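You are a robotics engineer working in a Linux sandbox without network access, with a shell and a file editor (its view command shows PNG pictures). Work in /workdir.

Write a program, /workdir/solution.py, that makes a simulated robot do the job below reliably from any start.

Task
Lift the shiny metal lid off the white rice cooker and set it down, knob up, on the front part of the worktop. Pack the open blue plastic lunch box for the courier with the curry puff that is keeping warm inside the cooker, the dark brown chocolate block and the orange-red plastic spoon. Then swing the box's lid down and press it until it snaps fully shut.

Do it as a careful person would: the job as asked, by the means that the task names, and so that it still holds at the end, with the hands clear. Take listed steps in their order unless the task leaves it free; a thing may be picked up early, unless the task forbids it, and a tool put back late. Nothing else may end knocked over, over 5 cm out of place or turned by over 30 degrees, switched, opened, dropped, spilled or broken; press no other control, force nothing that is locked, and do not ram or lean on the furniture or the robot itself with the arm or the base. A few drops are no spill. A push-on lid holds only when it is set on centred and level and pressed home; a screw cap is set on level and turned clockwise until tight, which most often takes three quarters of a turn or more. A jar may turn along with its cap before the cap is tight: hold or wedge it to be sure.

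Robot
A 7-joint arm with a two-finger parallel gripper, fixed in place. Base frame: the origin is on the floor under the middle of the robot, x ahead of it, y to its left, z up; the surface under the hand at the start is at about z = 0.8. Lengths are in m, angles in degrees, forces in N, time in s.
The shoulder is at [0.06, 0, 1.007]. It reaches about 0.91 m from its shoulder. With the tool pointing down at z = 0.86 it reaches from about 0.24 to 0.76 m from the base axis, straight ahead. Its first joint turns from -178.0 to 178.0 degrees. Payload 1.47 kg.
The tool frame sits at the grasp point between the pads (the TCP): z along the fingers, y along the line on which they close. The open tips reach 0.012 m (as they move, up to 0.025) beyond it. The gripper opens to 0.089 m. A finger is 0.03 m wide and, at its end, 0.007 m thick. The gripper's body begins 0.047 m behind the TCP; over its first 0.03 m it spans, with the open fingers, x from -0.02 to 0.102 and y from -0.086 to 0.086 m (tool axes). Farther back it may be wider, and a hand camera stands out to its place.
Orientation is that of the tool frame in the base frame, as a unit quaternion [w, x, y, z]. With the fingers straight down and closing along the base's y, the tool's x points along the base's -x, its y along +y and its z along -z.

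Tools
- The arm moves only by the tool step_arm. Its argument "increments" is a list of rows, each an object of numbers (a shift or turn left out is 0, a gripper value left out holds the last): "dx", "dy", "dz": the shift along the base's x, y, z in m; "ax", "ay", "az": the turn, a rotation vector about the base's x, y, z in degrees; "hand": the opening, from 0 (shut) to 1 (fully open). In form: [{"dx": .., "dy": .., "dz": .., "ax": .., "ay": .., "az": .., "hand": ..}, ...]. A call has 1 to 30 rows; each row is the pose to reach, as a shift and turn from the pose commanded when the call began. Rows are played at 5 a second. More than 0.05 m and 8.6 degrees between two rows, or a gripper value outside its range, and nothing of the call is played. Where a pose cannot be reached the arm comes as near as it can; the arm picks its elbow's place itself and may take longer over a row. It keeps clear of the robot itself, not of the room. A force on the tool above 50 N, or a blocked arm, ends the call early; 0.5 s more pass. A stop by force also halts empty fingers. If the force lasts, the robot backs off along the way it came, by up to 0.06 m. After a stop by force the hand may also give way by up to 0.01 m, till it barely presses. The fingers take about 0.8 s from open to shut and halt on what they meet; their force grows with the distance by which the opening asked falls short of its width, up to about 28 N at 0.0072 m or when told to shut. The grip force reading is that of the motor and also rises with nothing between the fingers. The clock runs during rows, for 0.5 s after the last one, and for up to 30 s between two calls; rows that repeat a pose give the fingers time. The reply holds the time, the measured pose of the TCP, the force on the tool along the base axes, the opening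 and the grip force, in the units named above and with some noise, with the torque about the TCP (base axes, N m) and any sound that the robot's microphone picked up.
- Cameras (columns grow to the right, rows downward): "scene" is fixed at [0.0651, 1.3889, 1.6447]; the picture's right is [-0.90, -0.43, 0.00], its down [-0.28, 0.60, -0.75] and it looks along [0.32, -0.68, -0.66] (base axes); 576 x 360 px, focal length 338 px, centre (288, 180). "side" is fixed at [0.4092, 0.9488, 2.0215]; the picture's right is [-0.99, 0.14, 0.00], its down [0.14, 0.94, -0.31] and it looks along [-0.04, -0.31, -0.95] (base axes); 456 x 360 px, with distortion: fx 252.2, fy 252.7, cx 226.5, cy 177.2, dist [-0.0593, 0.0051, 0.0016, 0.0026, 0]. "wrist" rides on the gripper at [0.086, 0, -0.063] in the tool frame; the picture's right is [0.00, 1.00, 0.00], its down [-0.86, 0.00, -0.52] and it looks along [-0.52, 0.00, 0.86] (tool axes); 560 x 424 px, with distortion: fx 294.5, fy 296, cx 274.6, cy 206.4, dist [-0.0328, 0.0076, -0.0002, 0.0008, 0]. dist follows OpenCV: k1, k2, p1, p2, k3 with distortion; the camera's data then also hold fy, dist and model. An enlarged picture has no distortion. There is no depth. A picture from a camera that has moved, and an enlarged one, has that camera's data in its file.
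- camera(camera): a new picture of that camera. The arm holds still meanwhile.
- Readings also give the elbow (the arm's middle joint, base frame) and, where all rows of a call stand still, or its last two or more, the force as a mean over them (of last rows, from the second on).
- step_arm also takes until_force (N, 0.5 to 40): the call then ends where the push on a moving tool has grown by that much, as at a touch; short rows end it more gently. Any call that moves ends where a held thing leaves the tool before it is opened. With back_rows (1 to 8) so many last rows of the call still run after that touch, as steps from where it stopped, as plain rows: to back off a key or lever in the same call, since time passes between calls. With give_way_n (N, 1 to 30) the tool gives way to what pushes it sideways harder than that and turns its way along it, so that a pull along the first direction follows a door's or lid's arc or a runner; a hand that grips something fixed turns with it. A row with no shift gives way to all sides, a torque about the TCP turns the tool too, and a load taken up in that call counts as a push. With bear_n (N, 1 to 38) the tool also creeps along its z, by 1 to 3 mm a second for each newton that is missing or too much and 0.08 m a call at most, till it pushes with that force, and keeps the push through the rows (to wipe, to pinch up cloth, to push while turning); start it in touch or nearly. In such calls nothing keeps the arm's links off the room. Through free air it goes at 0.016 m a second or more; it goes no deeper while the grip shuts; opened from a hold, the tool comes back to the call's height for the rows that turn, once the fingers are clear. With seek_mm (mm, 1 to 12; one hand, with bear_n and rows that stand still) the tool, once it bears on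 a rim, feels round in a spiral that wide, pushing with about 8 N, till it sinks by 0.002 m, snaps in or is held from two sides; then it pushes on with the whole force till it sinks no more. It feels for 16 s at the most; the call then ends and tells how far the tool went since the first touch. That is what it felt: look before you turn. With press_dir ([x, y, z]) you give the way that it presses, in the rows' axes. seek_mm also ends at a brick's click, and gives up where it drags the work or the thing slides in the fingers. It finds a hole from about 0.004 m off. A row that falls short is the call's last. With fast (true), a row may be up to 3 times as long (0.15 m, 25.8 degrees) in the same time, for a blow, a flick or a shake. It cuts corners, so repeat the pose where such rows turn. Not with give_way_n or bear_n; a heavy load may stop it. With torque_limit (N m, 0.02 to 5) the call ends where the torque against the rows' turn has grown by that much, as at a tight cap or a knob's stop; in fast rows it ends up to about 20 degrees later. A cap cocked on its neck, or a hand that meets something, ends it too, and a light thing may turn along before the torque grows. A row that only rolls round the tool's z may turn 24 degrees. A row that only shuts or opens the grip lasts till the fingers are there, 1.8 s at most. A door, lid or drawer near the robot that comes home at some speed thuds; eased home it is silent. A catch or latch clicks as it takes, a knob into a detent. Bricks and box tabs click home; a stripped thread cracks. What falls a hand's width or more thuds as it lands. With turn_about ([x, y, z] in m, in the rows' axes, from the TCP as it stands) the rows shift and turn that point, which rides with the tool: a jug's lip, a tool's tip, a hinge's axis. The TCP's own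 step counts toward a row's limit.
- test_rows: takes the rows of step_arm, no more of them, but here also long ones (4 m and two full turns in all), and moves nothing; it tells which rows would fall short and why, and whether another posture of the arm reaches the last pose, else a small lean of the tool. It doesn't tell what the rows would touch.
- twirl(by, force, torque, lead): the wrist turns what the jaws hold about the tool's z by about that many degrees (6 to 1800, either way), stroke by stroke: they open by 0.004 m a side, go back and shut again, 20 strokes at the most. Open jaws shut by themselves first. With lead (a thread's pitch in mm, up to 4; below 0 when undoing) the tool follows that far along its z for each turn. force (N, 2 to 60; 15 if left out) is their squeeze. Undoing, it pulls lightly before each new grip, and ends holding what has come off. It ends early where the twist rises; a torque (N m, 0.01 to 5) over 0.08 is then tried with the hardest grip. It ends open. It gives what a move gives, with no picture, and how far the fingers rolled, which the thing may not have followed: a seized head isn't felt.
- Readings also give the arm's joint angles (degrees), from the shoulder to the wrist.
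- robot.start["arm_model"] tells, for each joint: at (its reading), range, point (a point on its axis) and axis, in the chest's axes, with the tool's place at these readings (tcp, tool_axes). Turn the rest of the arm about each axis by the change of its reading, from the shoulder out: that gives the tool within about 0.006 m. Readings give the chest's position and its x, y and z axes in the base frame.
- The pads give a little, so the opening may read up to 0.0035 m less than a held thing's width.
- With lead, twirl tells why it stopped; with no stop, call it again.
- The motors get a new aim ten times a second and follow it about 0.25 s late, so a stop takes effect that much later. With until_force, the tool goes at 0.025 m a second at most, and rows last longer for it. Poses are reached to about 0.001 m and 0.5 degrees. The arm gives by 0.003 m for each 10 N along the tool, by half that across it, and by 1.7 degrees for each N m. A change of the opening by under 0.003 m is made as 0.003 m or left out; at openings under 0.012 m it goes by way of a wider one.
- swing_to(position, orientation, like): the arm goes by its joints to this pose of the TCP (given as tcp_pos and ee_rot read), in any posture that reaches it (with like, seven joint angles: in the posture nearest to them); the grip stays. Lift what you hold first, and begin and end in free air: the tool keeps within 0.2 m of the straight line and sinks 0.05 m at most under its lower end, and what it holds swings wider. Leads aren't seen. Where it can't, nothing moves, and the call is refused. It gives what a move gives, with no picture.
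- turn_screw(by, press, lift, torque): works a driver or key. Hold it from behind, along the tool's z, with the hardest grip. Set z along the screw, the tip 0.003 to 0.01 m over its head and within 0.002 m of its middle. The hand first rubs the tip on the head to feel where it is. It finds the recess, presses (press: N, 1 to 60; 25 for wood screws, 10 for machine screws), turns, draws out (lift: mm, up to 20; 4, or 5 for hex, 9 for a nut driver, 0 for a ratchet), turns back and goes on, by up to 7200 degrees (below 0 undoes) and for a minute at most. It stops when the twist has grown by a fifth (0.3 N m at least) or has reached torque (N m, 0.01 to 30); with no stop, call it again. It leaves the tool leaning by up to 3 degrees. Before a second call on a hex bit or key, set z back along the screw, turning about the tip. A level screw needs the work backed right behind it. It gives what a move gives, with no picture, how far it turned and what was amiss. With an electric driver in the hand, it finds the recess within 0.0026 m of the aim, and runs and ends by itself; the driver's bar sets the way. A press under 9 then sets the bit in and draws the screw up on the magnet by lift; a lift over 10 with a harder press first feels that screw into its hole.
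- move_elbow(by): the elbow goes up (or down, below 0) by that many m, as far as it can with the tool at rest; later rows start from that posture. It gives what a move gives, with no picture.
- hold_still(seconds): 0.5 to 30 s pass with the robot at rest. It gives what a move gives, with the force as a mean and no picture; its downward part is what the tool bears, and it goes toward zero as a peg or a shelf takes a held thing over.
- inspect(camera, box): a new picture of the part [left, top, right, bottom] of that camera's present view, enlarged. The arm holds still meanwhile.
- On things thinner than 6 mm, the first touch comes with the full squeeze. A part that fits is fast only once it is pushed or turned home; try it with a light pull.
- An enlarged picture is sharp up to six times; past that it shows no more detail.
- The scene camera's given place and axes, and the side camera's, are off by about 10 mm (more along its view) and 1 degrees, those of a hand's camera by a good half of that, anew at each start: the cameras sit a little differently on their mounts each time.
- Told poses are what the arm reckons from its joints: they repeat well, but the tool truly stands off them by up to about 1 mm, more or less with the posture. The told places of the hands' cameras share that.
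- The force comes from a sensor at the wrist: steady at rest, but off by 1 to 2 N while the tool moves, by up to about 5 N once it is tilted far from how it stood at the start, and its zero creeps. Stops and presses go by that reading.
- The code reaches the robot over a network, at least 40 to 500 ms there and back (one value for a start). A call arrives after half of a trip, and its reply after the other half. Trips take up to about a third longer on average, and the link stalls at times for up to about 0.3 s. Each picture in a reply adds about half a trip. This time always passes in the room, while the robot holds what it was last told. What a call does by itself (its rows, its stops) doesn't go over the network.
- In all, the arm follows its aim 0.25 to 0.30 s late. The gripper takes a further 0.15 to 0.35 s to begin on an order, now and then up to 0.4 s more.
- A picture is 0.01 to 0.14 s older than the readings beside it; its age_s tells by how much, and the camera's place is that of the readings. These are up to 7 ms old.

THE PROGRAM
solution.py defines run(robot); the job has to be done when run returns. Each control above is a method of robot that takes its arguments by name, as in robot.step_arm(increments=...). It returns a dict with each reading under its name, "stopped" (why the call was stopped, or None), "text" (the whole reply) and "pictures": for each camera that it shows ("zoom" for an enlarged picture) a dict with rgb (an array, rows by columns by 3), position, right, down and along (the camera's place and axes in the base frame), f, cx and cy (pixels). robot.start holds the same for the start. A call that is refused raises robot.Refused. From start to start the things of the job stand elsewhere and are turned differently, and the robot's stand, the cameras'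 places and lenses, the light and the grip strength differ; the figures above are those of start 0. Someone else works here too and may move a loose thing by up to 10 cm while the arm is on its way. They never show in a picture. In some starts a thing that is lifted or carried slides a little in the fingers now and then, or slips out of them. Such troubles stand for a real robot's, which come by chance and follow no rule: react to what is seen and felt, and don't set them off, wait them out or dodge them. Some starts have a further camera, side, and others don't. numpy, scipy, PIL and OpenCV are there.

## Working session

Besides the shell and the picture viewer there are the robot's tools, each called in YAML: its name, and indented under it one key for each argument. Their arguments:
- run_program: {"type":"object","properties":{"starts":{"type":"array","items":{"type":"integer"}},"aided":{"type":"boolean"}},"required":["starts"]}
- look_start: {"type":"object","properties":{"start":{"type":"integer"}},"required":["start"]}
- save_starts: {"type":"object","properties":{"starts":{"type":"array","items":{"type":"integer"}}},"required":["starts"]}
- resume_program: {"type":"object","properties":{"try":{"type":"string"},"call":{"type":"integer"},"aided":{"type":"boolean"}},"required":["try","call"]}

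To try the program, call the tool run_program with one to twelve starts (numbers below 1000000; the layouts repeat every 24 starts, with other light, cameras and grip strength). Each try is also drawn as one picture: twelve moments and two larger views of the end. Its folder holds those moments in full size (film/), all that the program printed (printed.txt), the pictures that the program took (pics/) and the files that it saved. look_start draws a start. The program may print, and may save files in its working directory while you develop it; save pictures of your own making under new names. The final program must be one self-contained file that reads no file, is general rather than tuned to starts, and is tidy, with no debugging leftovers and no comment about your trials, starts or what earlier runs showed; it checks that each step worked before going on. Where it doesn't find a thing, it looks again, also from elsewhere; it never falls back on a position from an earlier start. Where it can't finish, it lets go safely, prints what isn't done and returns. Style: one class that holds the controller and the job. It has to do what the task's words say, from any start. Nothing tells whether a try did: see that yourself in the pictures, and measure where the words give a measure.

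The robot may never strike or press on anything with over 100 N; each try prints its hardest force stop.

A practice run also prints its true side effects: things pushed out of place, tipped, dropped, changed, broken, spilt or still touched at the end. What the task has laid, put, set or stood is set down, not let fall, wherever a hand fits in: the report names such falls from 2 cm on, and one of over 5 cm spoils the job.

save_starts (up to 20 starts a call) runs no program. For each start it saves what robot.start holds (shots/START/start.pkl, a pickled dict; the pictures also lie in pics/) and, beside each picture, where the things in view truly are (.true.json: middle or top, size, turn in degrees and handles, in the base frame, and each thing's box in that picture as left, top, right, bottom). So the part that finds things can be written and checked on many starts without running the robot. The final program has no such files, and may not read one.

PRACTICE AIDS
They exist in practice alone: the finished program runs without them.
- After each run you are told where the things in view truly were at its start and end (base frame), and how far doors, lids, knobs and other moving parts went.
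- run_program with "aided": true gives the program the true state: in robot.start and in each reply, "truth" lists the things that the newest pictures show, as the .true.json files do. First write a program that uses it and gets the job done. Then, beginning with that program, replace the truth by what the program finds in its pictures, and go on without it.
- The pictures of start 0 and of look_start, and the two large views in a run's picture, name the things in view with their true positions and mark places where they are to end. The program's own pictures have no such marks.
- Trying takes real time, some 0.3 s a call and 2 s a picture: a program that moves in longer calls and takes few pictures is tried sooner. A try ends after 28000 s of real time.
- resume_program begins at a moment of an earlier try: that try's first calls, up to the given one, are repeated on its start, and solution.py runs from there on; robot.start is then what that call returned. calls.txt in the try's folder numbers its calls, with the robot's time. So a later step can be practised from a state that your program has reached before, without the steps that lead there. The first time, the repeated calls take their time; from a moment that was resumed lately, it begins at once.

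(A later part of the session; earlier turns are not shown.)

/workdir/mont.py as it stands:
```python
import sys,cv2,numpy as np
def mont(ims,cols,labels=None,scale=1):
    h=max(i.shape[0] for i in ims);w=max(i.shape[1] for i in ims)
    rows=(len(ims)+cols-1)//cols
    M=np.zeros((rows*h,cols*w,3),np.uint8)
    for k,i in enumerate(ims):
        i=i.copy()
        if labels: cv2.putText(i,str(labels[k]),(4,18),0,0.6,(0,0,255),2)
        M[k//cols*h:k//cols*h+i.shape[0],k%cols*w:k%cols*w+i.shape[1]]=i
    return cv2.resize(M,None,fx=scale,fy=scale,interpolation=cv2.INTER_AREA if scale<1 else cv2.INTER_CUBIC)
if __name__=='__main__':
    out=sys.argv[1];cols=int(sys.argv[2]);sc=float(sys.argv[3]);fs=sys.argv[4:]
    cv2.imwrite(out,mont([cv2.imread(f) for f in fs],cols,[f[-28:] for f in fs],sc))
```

View /workdir/v/a.png

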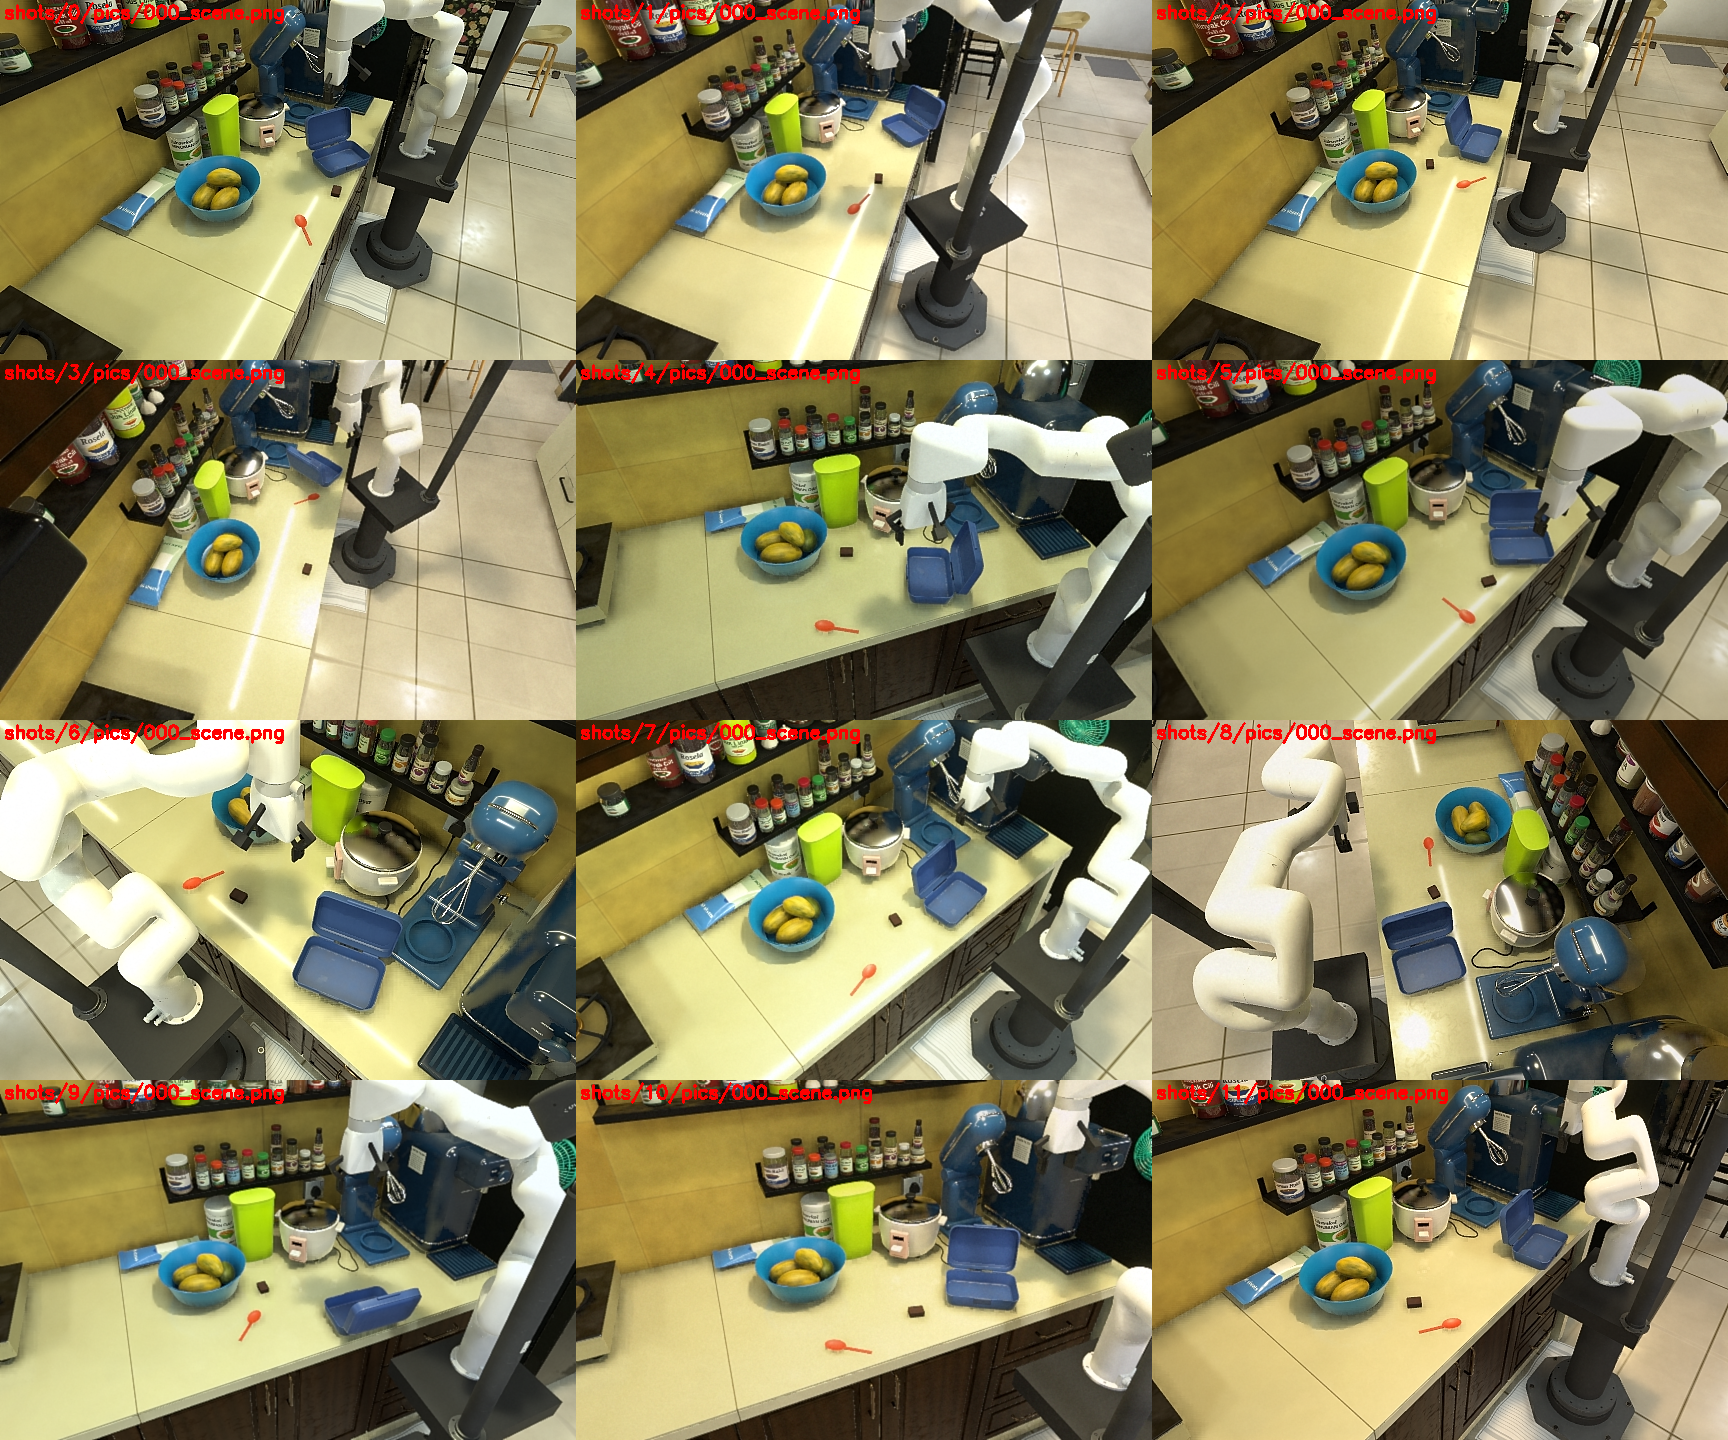

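View /workdir/v/b.png

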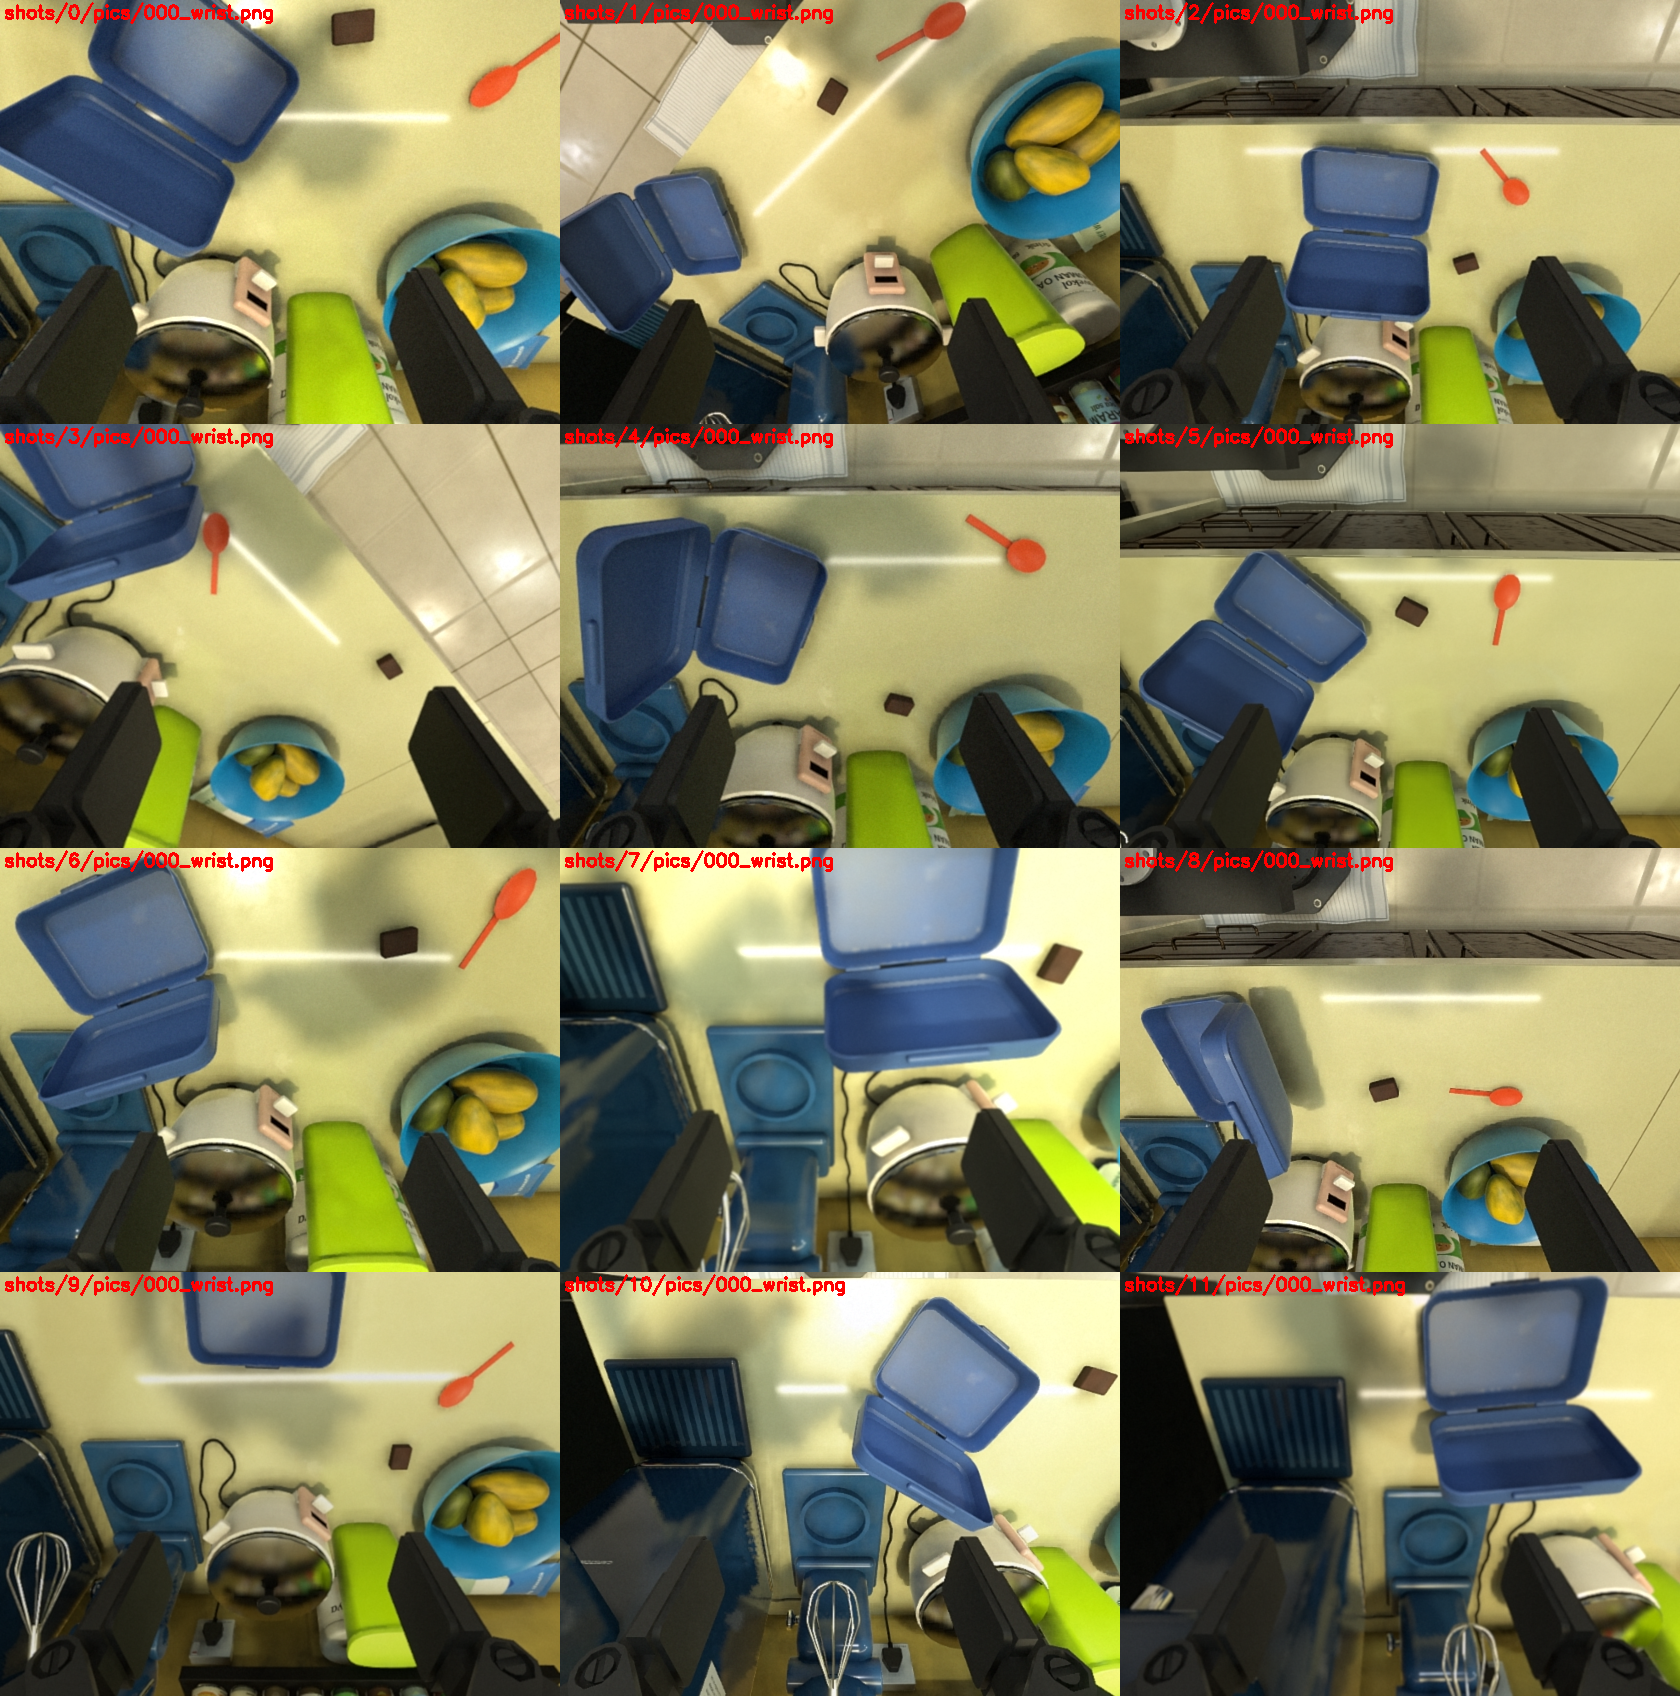

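```bash
cd /workdir; cat > lay.py <<'E'
import json,pickle,glob,numpy as np,cv2
from mont import mont
def truth(s):
    T={}
    for f in glob.glob(f'shots/{s}/pics/*.true.json'):
        for t in json.load(open(f))['things']:
            T[t['name']+('_top' if 'top' in t else '')]=t
    return T
def R2(a):
    a=np.radians(a);return np.array([[np.cos(a),-np.sin(a)],[np.sin(a),np.cos(a)]])
if __name__=='__main__':
  ims=[]
  for s in range(24):
    T=truth(s); w=T['worktop_top']; a=w['yaw']-180; c=np.array(w['top'][:2])
    k=lambda p:R2(-a)@(np.array(p[:2])-c)+[0.4,0.63]
    im=np.full((330,420,3),255,np.uint8)
    P=lambda p:tuple(np.int32([ (1.15-p[1])*300,(0.95-p[0])*300]))
    def rect(cc,sz,yaw,col):
        pts=[P(cc+R2(yaw)@(np.array(u)*sz[:2]/2)) for u in [(1,1),(1,-1),(-1,-1),(-1,1)]]
        cv2.polylines(im,[np.array(pts)],True,col,1)
    rect(np.array([.4,.63]),np.array([.32,1.1]),0,(0,200,0))
    b=T['lunch box_top'];rect(k(b['top']),np.array([.21,.138]),b['yaw']-a,(255,0,0))
    l=T['lunch box lid'];rect(k(l['centre']),np.array([.21,.06]),b['yaw']-a,(255,150,0))
    for n,col in(('chocolate block',(0,50,100)),('soup spoon',(0,0,255))):
        t=T[n];rect(k(t['centre']),np.array(t['size']),t['yaw']-a,col)
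    cv2.circle(im,P(k(T['rice cooker lid']['centre'])),30,(0,0,0))
    rect(np.array([.735,.49]),np.array([.092,.154]),0,(0,255,0))
    cv2.circle(im,P([.547,.05]),8,(0,0,0))
    cv2.circle(im,P(k([.06,0])),15,(100,100,100),-1)
    cv2.circle(im,P(k([.06,0])),int(.7*300),(200,200,200),1)
    print(s,a,np.round(k([.06,0]),3),'cooker r',round(np.linalg.norm(np.array(T['rice cooker lid']['centre'][:2])-[.06,0]),3),'box',np.round(k(b['top']),3),(b['yaw']-a)%360,'r',[round(np.linalg.norm(np.array(p[:2])-[.06,0]),2) for p in (b['top'],T['chocolate block']['centre'],T['soup spoon']['centre'])])
    ims.append(im)
  cv2.imwrite('v/a.png',mont(ims,4,list(range(24))))
E
python3 lay.py
```

```text
0 0.0 [0.06 0.  ] cooker r 0.696 box [0.315 0.314] 234.0 r [np.float64(0.4), np.float64(0.53), np.float64(0.74)]
1 -315.0 [-0.007  0.457] cooker r 0.716 box [0.317 0.172] 143.0 r [np.float64(0.43), np.float64(0.35), np.float64(0.43)]
2 0.0 [0.06 0.  ] cooker r 0.696 box [0.328 0.328] 264.0 r [np.float64(0.42), np.float64(0.67), np.float64(0.61)]
3 -45.0 [0.042 0.093] cooker r 0.679 box [0.361 0.12 ] 331.0 r [np.float64(0.32), np.float64(0.64), np.float64(0.4)]
4 0.0 [0.06 0.05] cooker r 0.676 box [0.369 0.301] 158.0 r [np.float64(0.4), np.float64(0.68), np.float64(0.62)]
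5 0.0 [0.01 0.05] cooker r 0.723 box [0.317 0.27 ] 226.0 r [np.float64(0.38), np.float64(0.5), np.float64(0.63)]
6 0.0 [0.06 0.45] cooker r 0.649 box [0.368 0.171] 289.0 r [np.float64(0.42), np.float64(0.32), np.float64(0.35)]
7 0.0 [0.01 0.05] cooker r 0.723 box [0.338 0.228] 276.0 r [np.float64(0.37), np.float64(0.56), np.float64(0.69)]
8 0.0 [0.06 0.1 ] cooker r 0.659 box [0.368 0.202] 7.0 r [np.float64(0.32), np.float64(0.52), np.float64(0.67)]
9 0.0 [0.06 0.05] cooker r 0.676 box [0.306 0.291] 87.0 r [np.float64(0.34), np.float64(0.68), np.float64(0.67)]
10 0.0 [0.01 0.05] cooker r 0.723 box [0.352 0.223] 238.0 r [np.float64(0.38), np.float64(0.52), np.float64(0.69)]
11 0.0 [0.06 0.  ] cooker r 0.696 box [0.283 0.117] 276.0 r [np.float64(0.25), np.float64(0.72), np.float64(0.68)]
12 0.0 [0.06 0.05] cooker r 0.676 box [0.352 0.435] 113.0 r [np.float64(0.48), np.float64(0.6), np.float64(0.72)]
13 0.0 [0.06 0.  ] cooker r 0.696 box [0.284 0.119] 277.0 r [np.float64(0.25), np.float64(0.52), np.float64(0.43)]
14 -45.0 [-0.007  0.093] cooker r 0.726 box [0.281 0.207] 268.0 r [np.float64(0.31), np.float64(0.51), np.float64(0.48)]
15 0.0 [0.06 0.  ] cooker r 0.696 box [0.3   0.306] 251.0 r [np.float64(0.39), np.float64(0.58), np.float64(0.77)]
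16 0.0 [0.01 0.05] cooker r 0.723 box [0.374 0.37 ] 163.0 r [np.float64(0.48), np.float64(0.64), np.float64(0.57)]
17 -45.0 [-0.008  0.042] cooker r 0.742 box [0.306 0.375] 302.0 r [np.float64(0.46), np.float64(0.65), np.float64(0.68)]
18 0.0 [0.06 0.05] cooker r 0.676 box [0.288 0.382] 102.0 r [np.float64(0.4), np.float64(0.74), np.float64(0.69)]
19 0.0 [0.06 0.1 ] cooker r 0.659 box [0.339 0.287] 198.0 r [np.float64(0.34), np.float64(0.63), np.float64(0.42)]
20 0.0 [0.01 0.05] cooker r 0.723 box [0.332 0.109] 37.0 r [np.float64(0.33), np.float64(0.67), np.float64(0.56)]
21 0.0 [0.06 0.  ] cooker r 0.696 box [0.381 0.148] 282.0 r [np.float64(0.35), np.float64(0.61), np.float64(0.75)]
22 0.0 [0.06 0.  ] cooker r 0.696 box [0.352 0.248] 115.0 r [np.float64(0.38), np.float64(0.48), np.float64(0.75)]
23 0.0 [0.01 0.  ] cooker r 0.741 box [0.369 0.146] 187.0 r [np.float64(0.39), np.float64(0.67), np.float64(0.75)]
```

View /workdir/v/a.png

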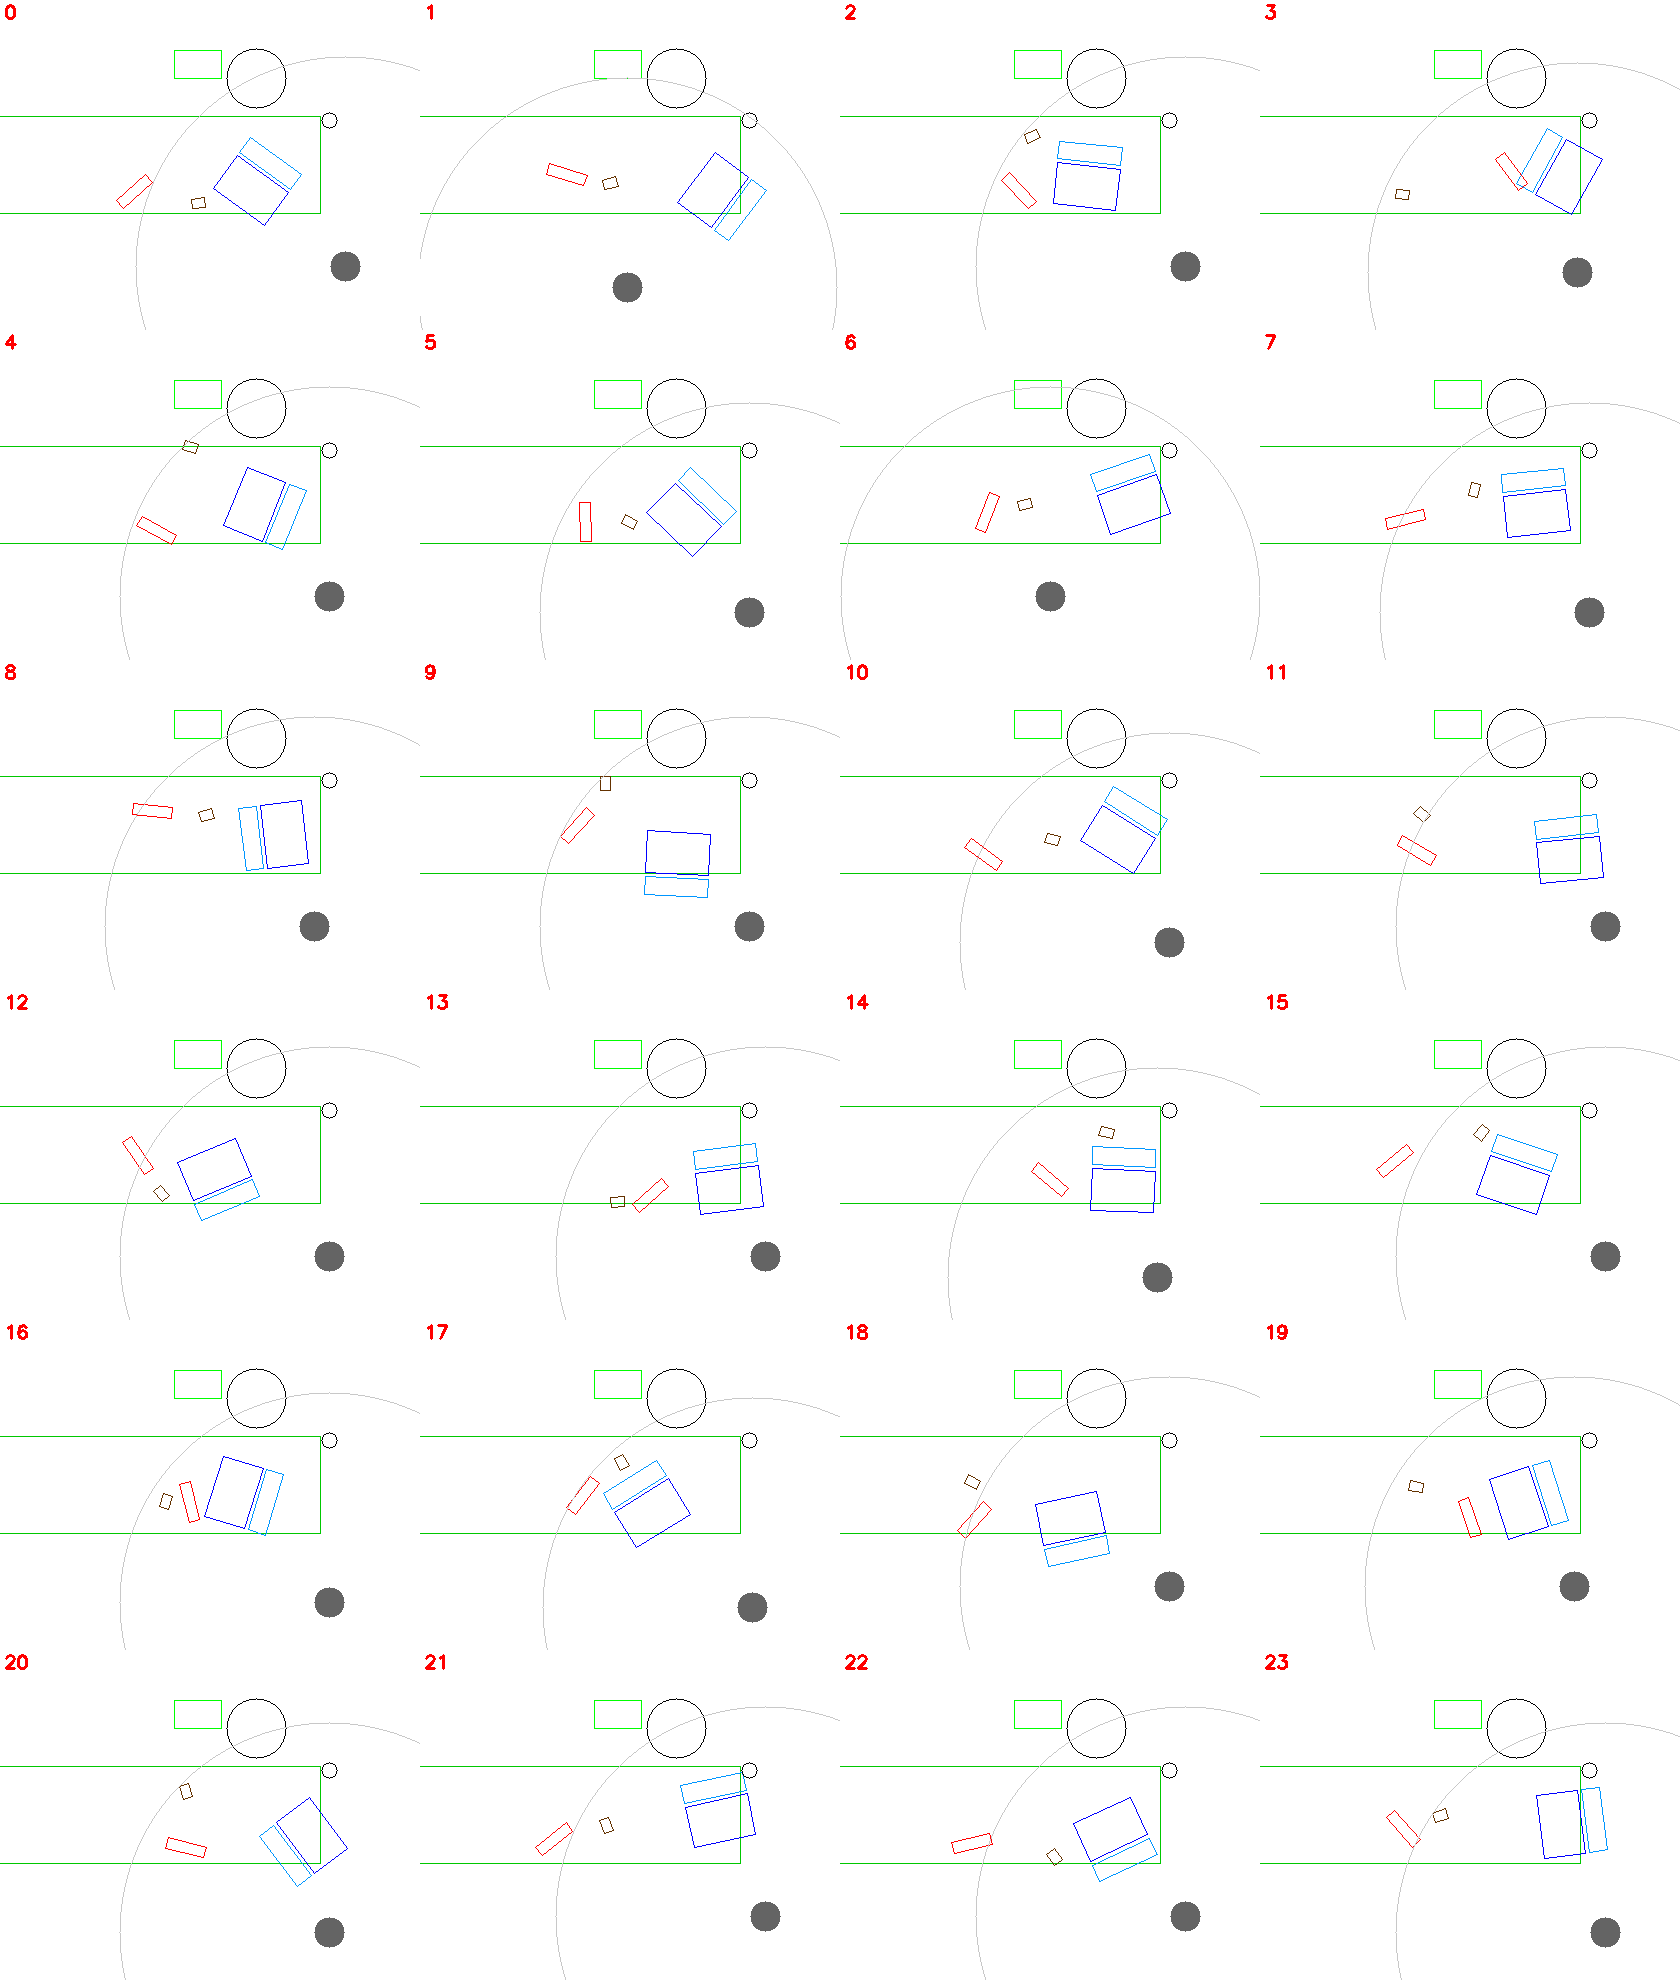

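```bash
cd /workdir; cat > base.py <<'E'
import numpy as np, cv2, pickle, time
from scipy.spatial.transform import Rotation as Rot
def tool(yaw, tilt=0, bearing=0):
    """x of tool at azimuth yaw; z tilted outward along bearing"""
    a=np.radians(yaw); x=np.array([np.cos(a),np.sin(a),0]); z=np.array([0,0,-1.]); R=np.c_[x,np.cross(z,x),z]
    b=np.radians(bearing); ax=np.array([np.sin(b),-np.cos(b),0])
    return Rot.from_rotvec(ax*np.radians(tilt)).as_matrix()@R
class B:
    def __init__(s,robot):
        s.r=robot; s.last=robot.start; s.p=np.array(s.last['tcp_pos']); q=s.last['ee_rot']; s.R=Rot.from_quat(q[1:]+q[:1]).as_matrix(); s.n=0
    def log(s,r,tag=''):
        s.last=r
        print(tag,{k:r.get(k) for k in ('clock','tcp_pos','ee_rot','force','ft_torque','grip_width','grasp_force','joint angles','stopped')}, [l for l in r['text'].split('\n') if ':' not in l or l.split(':')[0] not in ('clock','tcp_pos','ee_rot','force','ft_torque','grip_width','grasp_force','joint angles','elbow','chest position','chest axes')], list(r.get('pictures',{})))
    def move(s,p=None,R=None,hand=None,step=0.035,ang=7,tag='',hold=0,**kw):
        p=s.p if p is None else np.array(p,float); R=s.R if R is None else R
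        rv=Rot.from_matrix(R@s.R.T).as_rotvec(degrees=True)
        n=int(max(1,np.ceil(np.linalg.norm(p-s.p)/step),np.ceil(np.linalg.norm(rv)/ang)))
        rows=[]
        for i in list(range(1,n+1))+[n]*hold:
            d=(p-s.p)*i/n; w=rv*i/n
            row=dict(dx=d[0],dy=d[1],dz=d[2],ax=w[0],ay=w[1],az=w[2])
            if hand is not None: row['hand']=hand
            rows.append({k:float(v) for k,v in row.items()})
        r=s.r.step_arm(increments=rows,**kw); s.log(r,tag)
        if r['stopped']:
            s.p=np.array(r['tcp_pos']); q=r['ee_rot']; s.R=Rot.from_quat(q[1:]+q[:1]).as_matrix()
        else: s.p,s.R=p,R
        return r
    def pic(s,cam,name):
        r=s.r.camera(camera=cam); pickle.dump(r,open(name+'.pkl','wb')); return r
    def zoom(s,cam,box,name):
        r=s.r.inspect(camera=cam,box=[int(b) for b in box]); pickle.dump(r,open(name+'.pkl','wb')); return r
    def zoom_at(s,cam,P,half,name):
        c=s.r.start['pictures'][cam]; d=np.array(P)-c['position']; z=d@c['along']
        u=c['cx']+c['f']*(d@c['right'])/z; v=c['cy']+c['f']*(d@c['down'])/z; h=half*c['f']/z
        H,W=c['rgb'].shape[:2]
        return s.zoom(cam,[max(0,u-h*1.3),max(0,v-h),min(W,u+h*1.3),min(H,v+h)],name)
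def find(r,name,key=None):
    for t in r['truth']:
        if t['name']==name and (key is None or key in t): return t
E
cat > solution.py <<'E'
exec(open('/workdir/base.py').read())
def run(robot):
    b=B(robot)
    print(robot.start['truth'])
    b.zoom_at('scene',[.69,.295,.98],.14,'z_cooker')
    b.zoom_at('scene',[.35,.29,.87],.15,'z_box')
    b.zoom_at('scene',b.p+[0,0,.1],.17,'z_hand')
    b.move([.55,.3,1.13],tool(180))
    r=b.pic('wrist','w1'); print(r.keys())
    b.zoom('wrist',[180,180,380,340],'w1z')
    b.move([.6,.28,1.07],tool(170,25,25))
    b.pic('wrist','w2')
    b.pic('scene','s2')
    b.move([.45,.3,1.13],tool(180))
    b.move([.38,.3,1.05],tool(144))
    b.pic('wrist','w3')
    r=robot.test_rows(increments=[dict(dx=.5,dy=.3)]); print(r)
    for h in (0.5,0.2,0.0):
        b.move(hand=h)
        b.pic('wrist','h%d'%(h*10))
    b.zoom_at('scene',b.p+[0,0,.1],.17,'z_hand2')
E
```

```text
(no output)
```

run_program:
  starts: [0]
  aided: true

```text
start 0: the program ran to its end; ended at 13 s after 20 calls; force stops 0; side effects: none; picture: runs/003_start0/film.png
truly, at the start (base frame, m): rice cooker lid middle [0.69, 0.295, 0.982], turned -135.0 degrees; worktop top [0.4, 0.63, 0.8], turned 180.0 degrees; lunch box top [0.315, 0.314, 0.804], turned -126.0 degrees; chocolate block middle [0.273, 0.489, 0.81], turned -83.0 degrees; soup spoon middle [0.311, 0.701, 0.803], turned -48.0 degrees; lunch box lid middle [0.405, 0.248, 0.91], turned to 105.0 degrees (shut 0.0, open 105.0); lunch box middle [0.315, 0.314, 0.821], turned -126.0 degrees; cook lever middle [0.598, 0.387, 0.871], turned to -0.0 degrees (shut 0.0, open 16.0); canister lid middle [0.735, 0.49, 1.045], turned 180.0 degrees; mixer whisk middle [0.547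, 0.05, 1.078], turned to -0.0 degrees (shut 0.0, open 360.0); rice cooker pot middle [0.69, 0.295, 0.899], turned -135.0 degrees; rice cooker middle [0.687, 0.298, 0.875], turned -135.0 degrees
truly, at the end (base frame, m): rice cooker lid middle [0.69, 0.295, 0.982], turned -135.0 degrees; worktop top [0.4, 0.63, 0.8], turned 180.0 degrees; lunch box top [0.315, 0.314, 0.804], turned -126.0 degrees; chocolate block middle [0.273, 0.489, 0.81], turned -83.0 degrees; soup spoon middle [0.311, 0.701, 0.803], turned -48.0 degrees; lunch box lid middle [0.405, 0.248, 0.91], turned to 105.0 degrees (shut 0.0, open 105.0); lunch box middle [0.315, 0.314, 0.821], turned -126.0 degrees; cook lever middle [0.598, 0.387, 0.871], turned to -0.0 degrees (shut 0.0, open 16.0); mixer whisk middle [0.547, 0.05, 1.078], turned to -0.0 degrees (shut 0.0, open 360.0); rice cooker pot middle [0.69, 0.295, 0.899], turned -135.0 degrees; rice cooker middle [0.687, 0.298, 0.875], turned -135.0 degrees; canister lid middle [0.735, 0.49, 1.045], turned 180.0 degrees; rice cooker cord middle [0.686, 0.179, 0.812]; green canister middle [0.735, 0.49, 0.92], turned 180.0 degrees; mixer head middle [0.729, 0.05, 1.142], turned to 52.0 degrees (shut 0.0, open 52.0)
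truly, parts that move: lunch box lid turns from 0 (shut) to 105 (open) degrees: 105 at the start, 105 to 105 on the way, 105 at the end; cook lever turns from 0 (shut) to 16 (open) degrees: -0 at the start, -0 to -0 on the way, -0 at the end; mixer whisk turns from 0 (shut) to 360 (open) degrees: -0 at the start, -0 to -0 on the way, -0 at the end; mixer head turns from 0 (shut) to 52 (open) degrees: 52 at the start, 52 to 52 on the way, 52 at the end
: 0, 'foot_top_z': [0.8, 0.843]}, {'name': 'cook lever', 'centre': [0.598, 0.387, 0.871], 'handles': [[0.596, 0.389, 0.876]], 'moves': 'turns', 'axis': [-0.71, -0.71, 0.0], 'pivot': [0.63, 0.355, 0.87], 'now': -0.0, 'shut_open': [0.0, 16.0]}, {'name': 'mixer whisk', 'centre': [0.547, 0.05, 1.078], 'moves': 'turns', 'axis': [0.79, 0.0, 0.62], 'pivot': [0.631, 0.05, 1.143], 'now': -0.0, 'shut_open': [0.0, 360.0]}, {'name': 'rice cooker pot', 'centre': [0.69, 0.295, 0.899], 'size': [0.188, 0.188, 0.122], 'yaw': -135.0, 'tilt': 0, 'foot_top_z': [0.838, 0.96]}, {'name': 'rice cooker', 'centre': [0.687, 0.298, 0.875], 'size': [0.256, 0.225, 0.15], 'yaw': -135.0, 'tilt': 0, 'foot_top_z': [0.8, 0.95]}, {'name': 'canister lid', 'centre': [0.735, 0.49, 1.045], 'size': [0.092, 0.154, 0.009], 'yaw': 180.0, 'tilt': 0, 'foot_top_z': [1.04, 1.049]}, {'name': 'rice cooker cord', 'centre': [0.686, 0.179, 0.812], 'corners': [[0.89, 0.17, 0.841], [0.89, 0.17, 0.841], [0.511, 0.207, 0.803], [0.508, 0.184, 0.803]], 'top_z': 0.898}, {'name': 'green canister', 'centre': [0.735, 0.49, 0.92], 'size': [0.089, 0.148, 0.24], 'yaw': 180.0, 'tilt': 0, 'foot_top_z': [0.8, 1.04]}, {'name': 'mixer head', 'centre': [0.729, 0.05, 1.142], 'handles': [[0.671, 0.05, 1.219]], 'moves': 'turns', 'axis': [0.0, 1.0, 0.0], 'pivot': [0.76, 0.05, 1.035], 'now': 52.0,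 'shut_open': [0.0, 52.0]}], 'pictures': {}}
 {'clock': 9.8, 'tcp_pos': [0.38, 0.3001, 1.0504], 'ee_rot': [-0.001, 0.309, 0.951, -0.001], 'force': [0.1, 0.1, 0.2], 'ft_torque': [-0.02, 0.02, 0.01], 'grip_width': 0.0447, 'grasp_force': 0.1, 'joint angles': [41.5, -7.7, 1.6, 111.6, 0.2, 76.4, -101.1], 'stopped': None} ['mean force: [0.04, 0.05, 0.13]', "joints allow a turn about the tool's z of: [280.0, -70.0]"] []
 {'clock': 11.3, 'tcp_pos': [0.38, 0.3001, 1.0504], 'ee_rot': [-0.001, 0.309, 0.951, -0.001], 'force': [0.0, 0.1, 0.2], 'ft_torque': [-0.01, 0.01, 0.0], 'grip_width': 0.018, 'grasp_force': 0.1, 'joint angles': [41.5, -7.7, 1.6, 111.6, 0.2, 76.4, -101.1], 'stopped': None} ['mean force: [0.03, 0.08, 0.14]', "joints allow a turn about the tool's z of: [280.0, -70.0]"] []
 {'clock': 12.7, 'tcp_pos': [0.38, 0.3001, 1.0504], 'ee_rot': [-0.001, 0.309, 0.951, -0.001], 'force': [0.1, 0.1, 0.1], 'ft_torque': [-0.01, 0.02, 0.0], 'grip_width': 0.0, 'grasp_force': 22.3, 'joint angles': [41.5, -7.7, 1.6, 111.6, 0.2, 76.4, -101.1], 'stopped': None} ['mean force: [0.03, 0.1, 0.16]', "joints allow a turn about the tool's z of: [280.0, -70.0]"] []
```

```bash
cd /workdir; ls -R runs/003_start0; cat runs/003_start0/calls.txt; cut -c1-900 runs/003_start0/printed.txt
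```

```text
runs/003_start0:
calls.txt
film
film.png
h0.pkl
h2.pkl
h5.pkl
pics
printed.txt
s2.pkl
solution.py
w1.pkl
w1z.pkl
w2.pkl
w3.pkl
z_box.pkl
z_cooker.pkl
z_hand.pkl
z_hand2.pkl

runs/003_start0/film:
00_0s.png
01_0s.png
02_4s.png
03_4s.png
04_4s.png
05_4s.png
06_10s.png
07_10s.png
08_10s.png
09_10s.png
10_13s.png
11_13s.png

runs/003_start0/pics:
000_scene.json
000_scene.png
000_side.json
000_side.png
000_wrist.json
000_wrist.png
001_zoom.json
001_zoom.png
002_zoom.json
002_zoom.png
003_zoom.json
003_zoom.png
005_wrist.json
005_wrist.png
006_zoom.json
006_zoom.png
008_wrist.json
008_wrist.png
009_scene.json
009_scene.png
012_wrist.json
012_wrist.png
016_wrist.json
016_wrist.png
018_wrist.json
018_wrist.png
020_wrist.json
020_wrist.png
021_zoom.json
021_zoom.png
1 0.1 s inspect
2 0.2 s inspect
3 0.4 s inspect
4 2.4 s step_arm
5 2.5 s camera
6 2.6 s inspect
7 4.2 s step_arm
8 4.3 s camera
9 4.4 s camera
10 6.2 s step_arm
11 8.0 s step_arm
12 8.1 s camera
13 8.2 s test_rows
14 9.8 s step_arm
15 9.9 s camera
16 11.3 s step_arm
17 11.4 s camera
18 12.7 s step_arm
19 12.8 s camera
20 12.9 s inspect
[{'name': 'rice cooker lid', 'centre': [0.69, 0.295, 0.982], 'size': [0.202, 0.202, 0.056], 'yaw': -135.0, 'tilt': 0, 'foot_top_z': [0.954, 1.01]}, {'name': 'worktop', 'top': [0.4, 0.63, 0.8], 'size': [0.32, 1.1], 'yaw': 180.0}, {'name': 'lunch box', 'top': [0.315, 0.314, 0.804], 'size': [0.182, 0.11], 'yaw': -126.0}, {'name': 'chocolate block', 'centre': [0.273, 0.489, 0.81], 'size': [0.045, 0.032, 0.02], 'yaw': -83.0, 'tilt': 0, 'foot_top_z': [0.8, 0.82]}, {'name': 'soup spoon', 'centre': [0.311, 0.701, 0.803], 'size': [0.13, 0.036, 0.007], 'yaw': -48.0, 'tilt': 0, 'foot_top_z': [0.8, 0.807]}, {'name': 'lunch box lid', 'centre': [0.405, 0.248, 0.91], 'handles': [[0.407, 0.247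, 0.981]], 'moves': 'turns', 'axis': [0.59, 0.81, 0.0], 'pivot': [0.372, 0.272, 0.844], 'now': 105.0, 'shut_open': [0.0, 105.0]}, {'name': 'lunch box', 'centre': [0.315, 0.314, 0.821], 'size': [0.21, 0.138, 0.043],
 {'clock': 2.4, 'tcp_pos': [0.5497, 0.2997, 1.1303], 'ee_rot': [-0.001, 0.0, 1.0, 0.0], 'force': [-0.1, 0.1, 0.4], 'ft_torque': [0.0, -0.02, 0.0], 'grip_width': 0.0887, 'grasp_force': 0.1, 'joint angles': [35.6, 24.9, -6.7, 56.8, 2.9, 98.4, -150.0], 'stopped': None} ["joints allow a turn about the tool's z of: [340.0, -30.0]"] []
dict_keys(['stopped', 'text', 'taken', 'truth', 'pictures'])
 {'clock': 4.2, 'tcp_pos': [0.6003, 0.2794, 1.0695], 'ee_rot': [0.187, 0.084, 0.973, 0.107], 'force': [-0.3, -0.3, -0.5], 'ft_torque': [0.05, -0.05, 0.01], 'grip_width': 0.0887, 'grasp_force': 0.0, 'joint angles': [35.7, 6.7, -8.5, 101.2, -0.1, 47.4, -142.6], 'stopped': None} ["joints allow a turn about the tool's z of: [320.0, -30.0]"] []
 {'clock': 6.2, 'tcp_pos': [0.4494, 0.2998, 1.1303], 'ee_rot': [0.001, -0.002, 1.0, 0.001], 'force': [-0.2, 0.0, 0.5], 'ft_torque': [-0.01, -0.02, -0.01], 'grip_width': 0.0887, 'grasp_force': 0.1, 'joint angles': [39.8, 4.1, -2.4, 85.2, 0.2, 90.6, -142.8], 'stopped': None} ["joints allow a turn about the tool's z of: [320.0, -30.0]"] []
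 {'clock': 8.0, 'tcp_pos': [0.3796, 0.3002, 1.0502], 'ee_rot': [-0.001, 0.307, 0.952, -0.002], 'force': [0.0, 0.0, 0.1], 'ft_torque': [0.0, 0.01, 0.0], 'grip_width': 0.0887, 'grasp_force': 0.1, 'joint angles': [41.5, -7.8, 1.6, 111.7, 0.2, 76.3, -101.2], 'stopped': None} ["joints allow a turn about the tool's z of: [280.0, -70.0]"] []
{'stopped': None, 'text': 'would fall short: row 1 (row 1: the arm is stretched; short by 0.362 m and 0.0 degrees; no clear posture reaches the last pose from here)', 'would fall short': 'row 1 (row 1: the arm is stretched; short by 0.362 m and 0.0 degrees; no clear posture reaches the last pose from here)', 'truth': [{'name': 'rice cooker lid', 'centre': [0.69, 0.295, 0.982], 'size': [0.202, 0.202, 0.056], 'yaw': -135.0, 'tilt': 0, 'foot_top_z': [0.954, 1.01]}, {'name': 'worktop', 'top': [0.4, 0.63, 0.8], 'size': [0.32, 1.1], 'yaw': 180.0}, {'name': 'lunch box', 'top': [0.315, 0.314, 0.804], 'size': [0.182, 0.11], 'yaw': -126.0}, {'name': 'chocolate block', 'centre': [0.273, 0.489, 0.81], 'size': [0.045, 0.032, 0.02], 'yaw': -83.0, 'tilt': 0, 'foot_top_z': [0.8, 0.82]}, {'name': 'soup spoon', 'centre': [0.311, 0.701, 0.803], 'size': [0.13, 0.036, 0.007], 'yaw': -48.0, 'tilt': 0, 'foot_t
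 {'clock': 9.8, 'tcp_pos': [0.38, 0.3001, 1.0504], 'ee_rot': [-0.001, 0.309, 0.951, -0.001], 'force': [0.1, 0.1, 0.2], 'ft_torque': [-0.02, 0.02, 0.01], 'grip_width': 0.0447, 'grasp_force': 0.1, 'joint angles': [41.5, -7.7, 1.6, 111.6, 0.2, 76.4, -101.1], 'stopped': None} ['mean force: [0.04, 0.05, 0.13]', "joints allow a turn about the tool's z of: [280.0, -70.0]"] []
 {'clock': 11.3, 'tcp_pos': [0.38, 0.3001, 1.0504], 'ee_rot': [-0.001, 0.309, 0.951, -0.001], 'force': [0.0, 0.1, 0.2], 'ft_torque': [-0.01, 0.01, 0.0], 'grip_width': 0.018, 'grasp_force': 0.1, 'joint angles': [41.5, -7.7, 1.6, 111.6, 0.2, 76.4, -101.1], 'stopped': None} ['mean force: [0.03, 0.08, 0.14]', "joints allow a turn about the tool's z of: [280.0, -70.0]"] []
 {'clock': 12.7, 'tcp_pos': [0.38, 0.3001, 1.0504], 'ee_rot': [-0.001, 0.309, 0.951, -0.001], 'force': [0.1, 0.1, 0.1], 'ft_torque': [-0.01, 0.02, 0.0], 'grip_width': 0.0, 'grasp_force': 22.3, 'joint angles': [41.5, -7.7, 1.6, 111.6, 0.2, 76.4, -101.1], 'stopped': None} ['mean force: [0.03, 0.1, 0.16]', "joints allow a turn about the tool's z of: [280.0, -70.0]"] []
```

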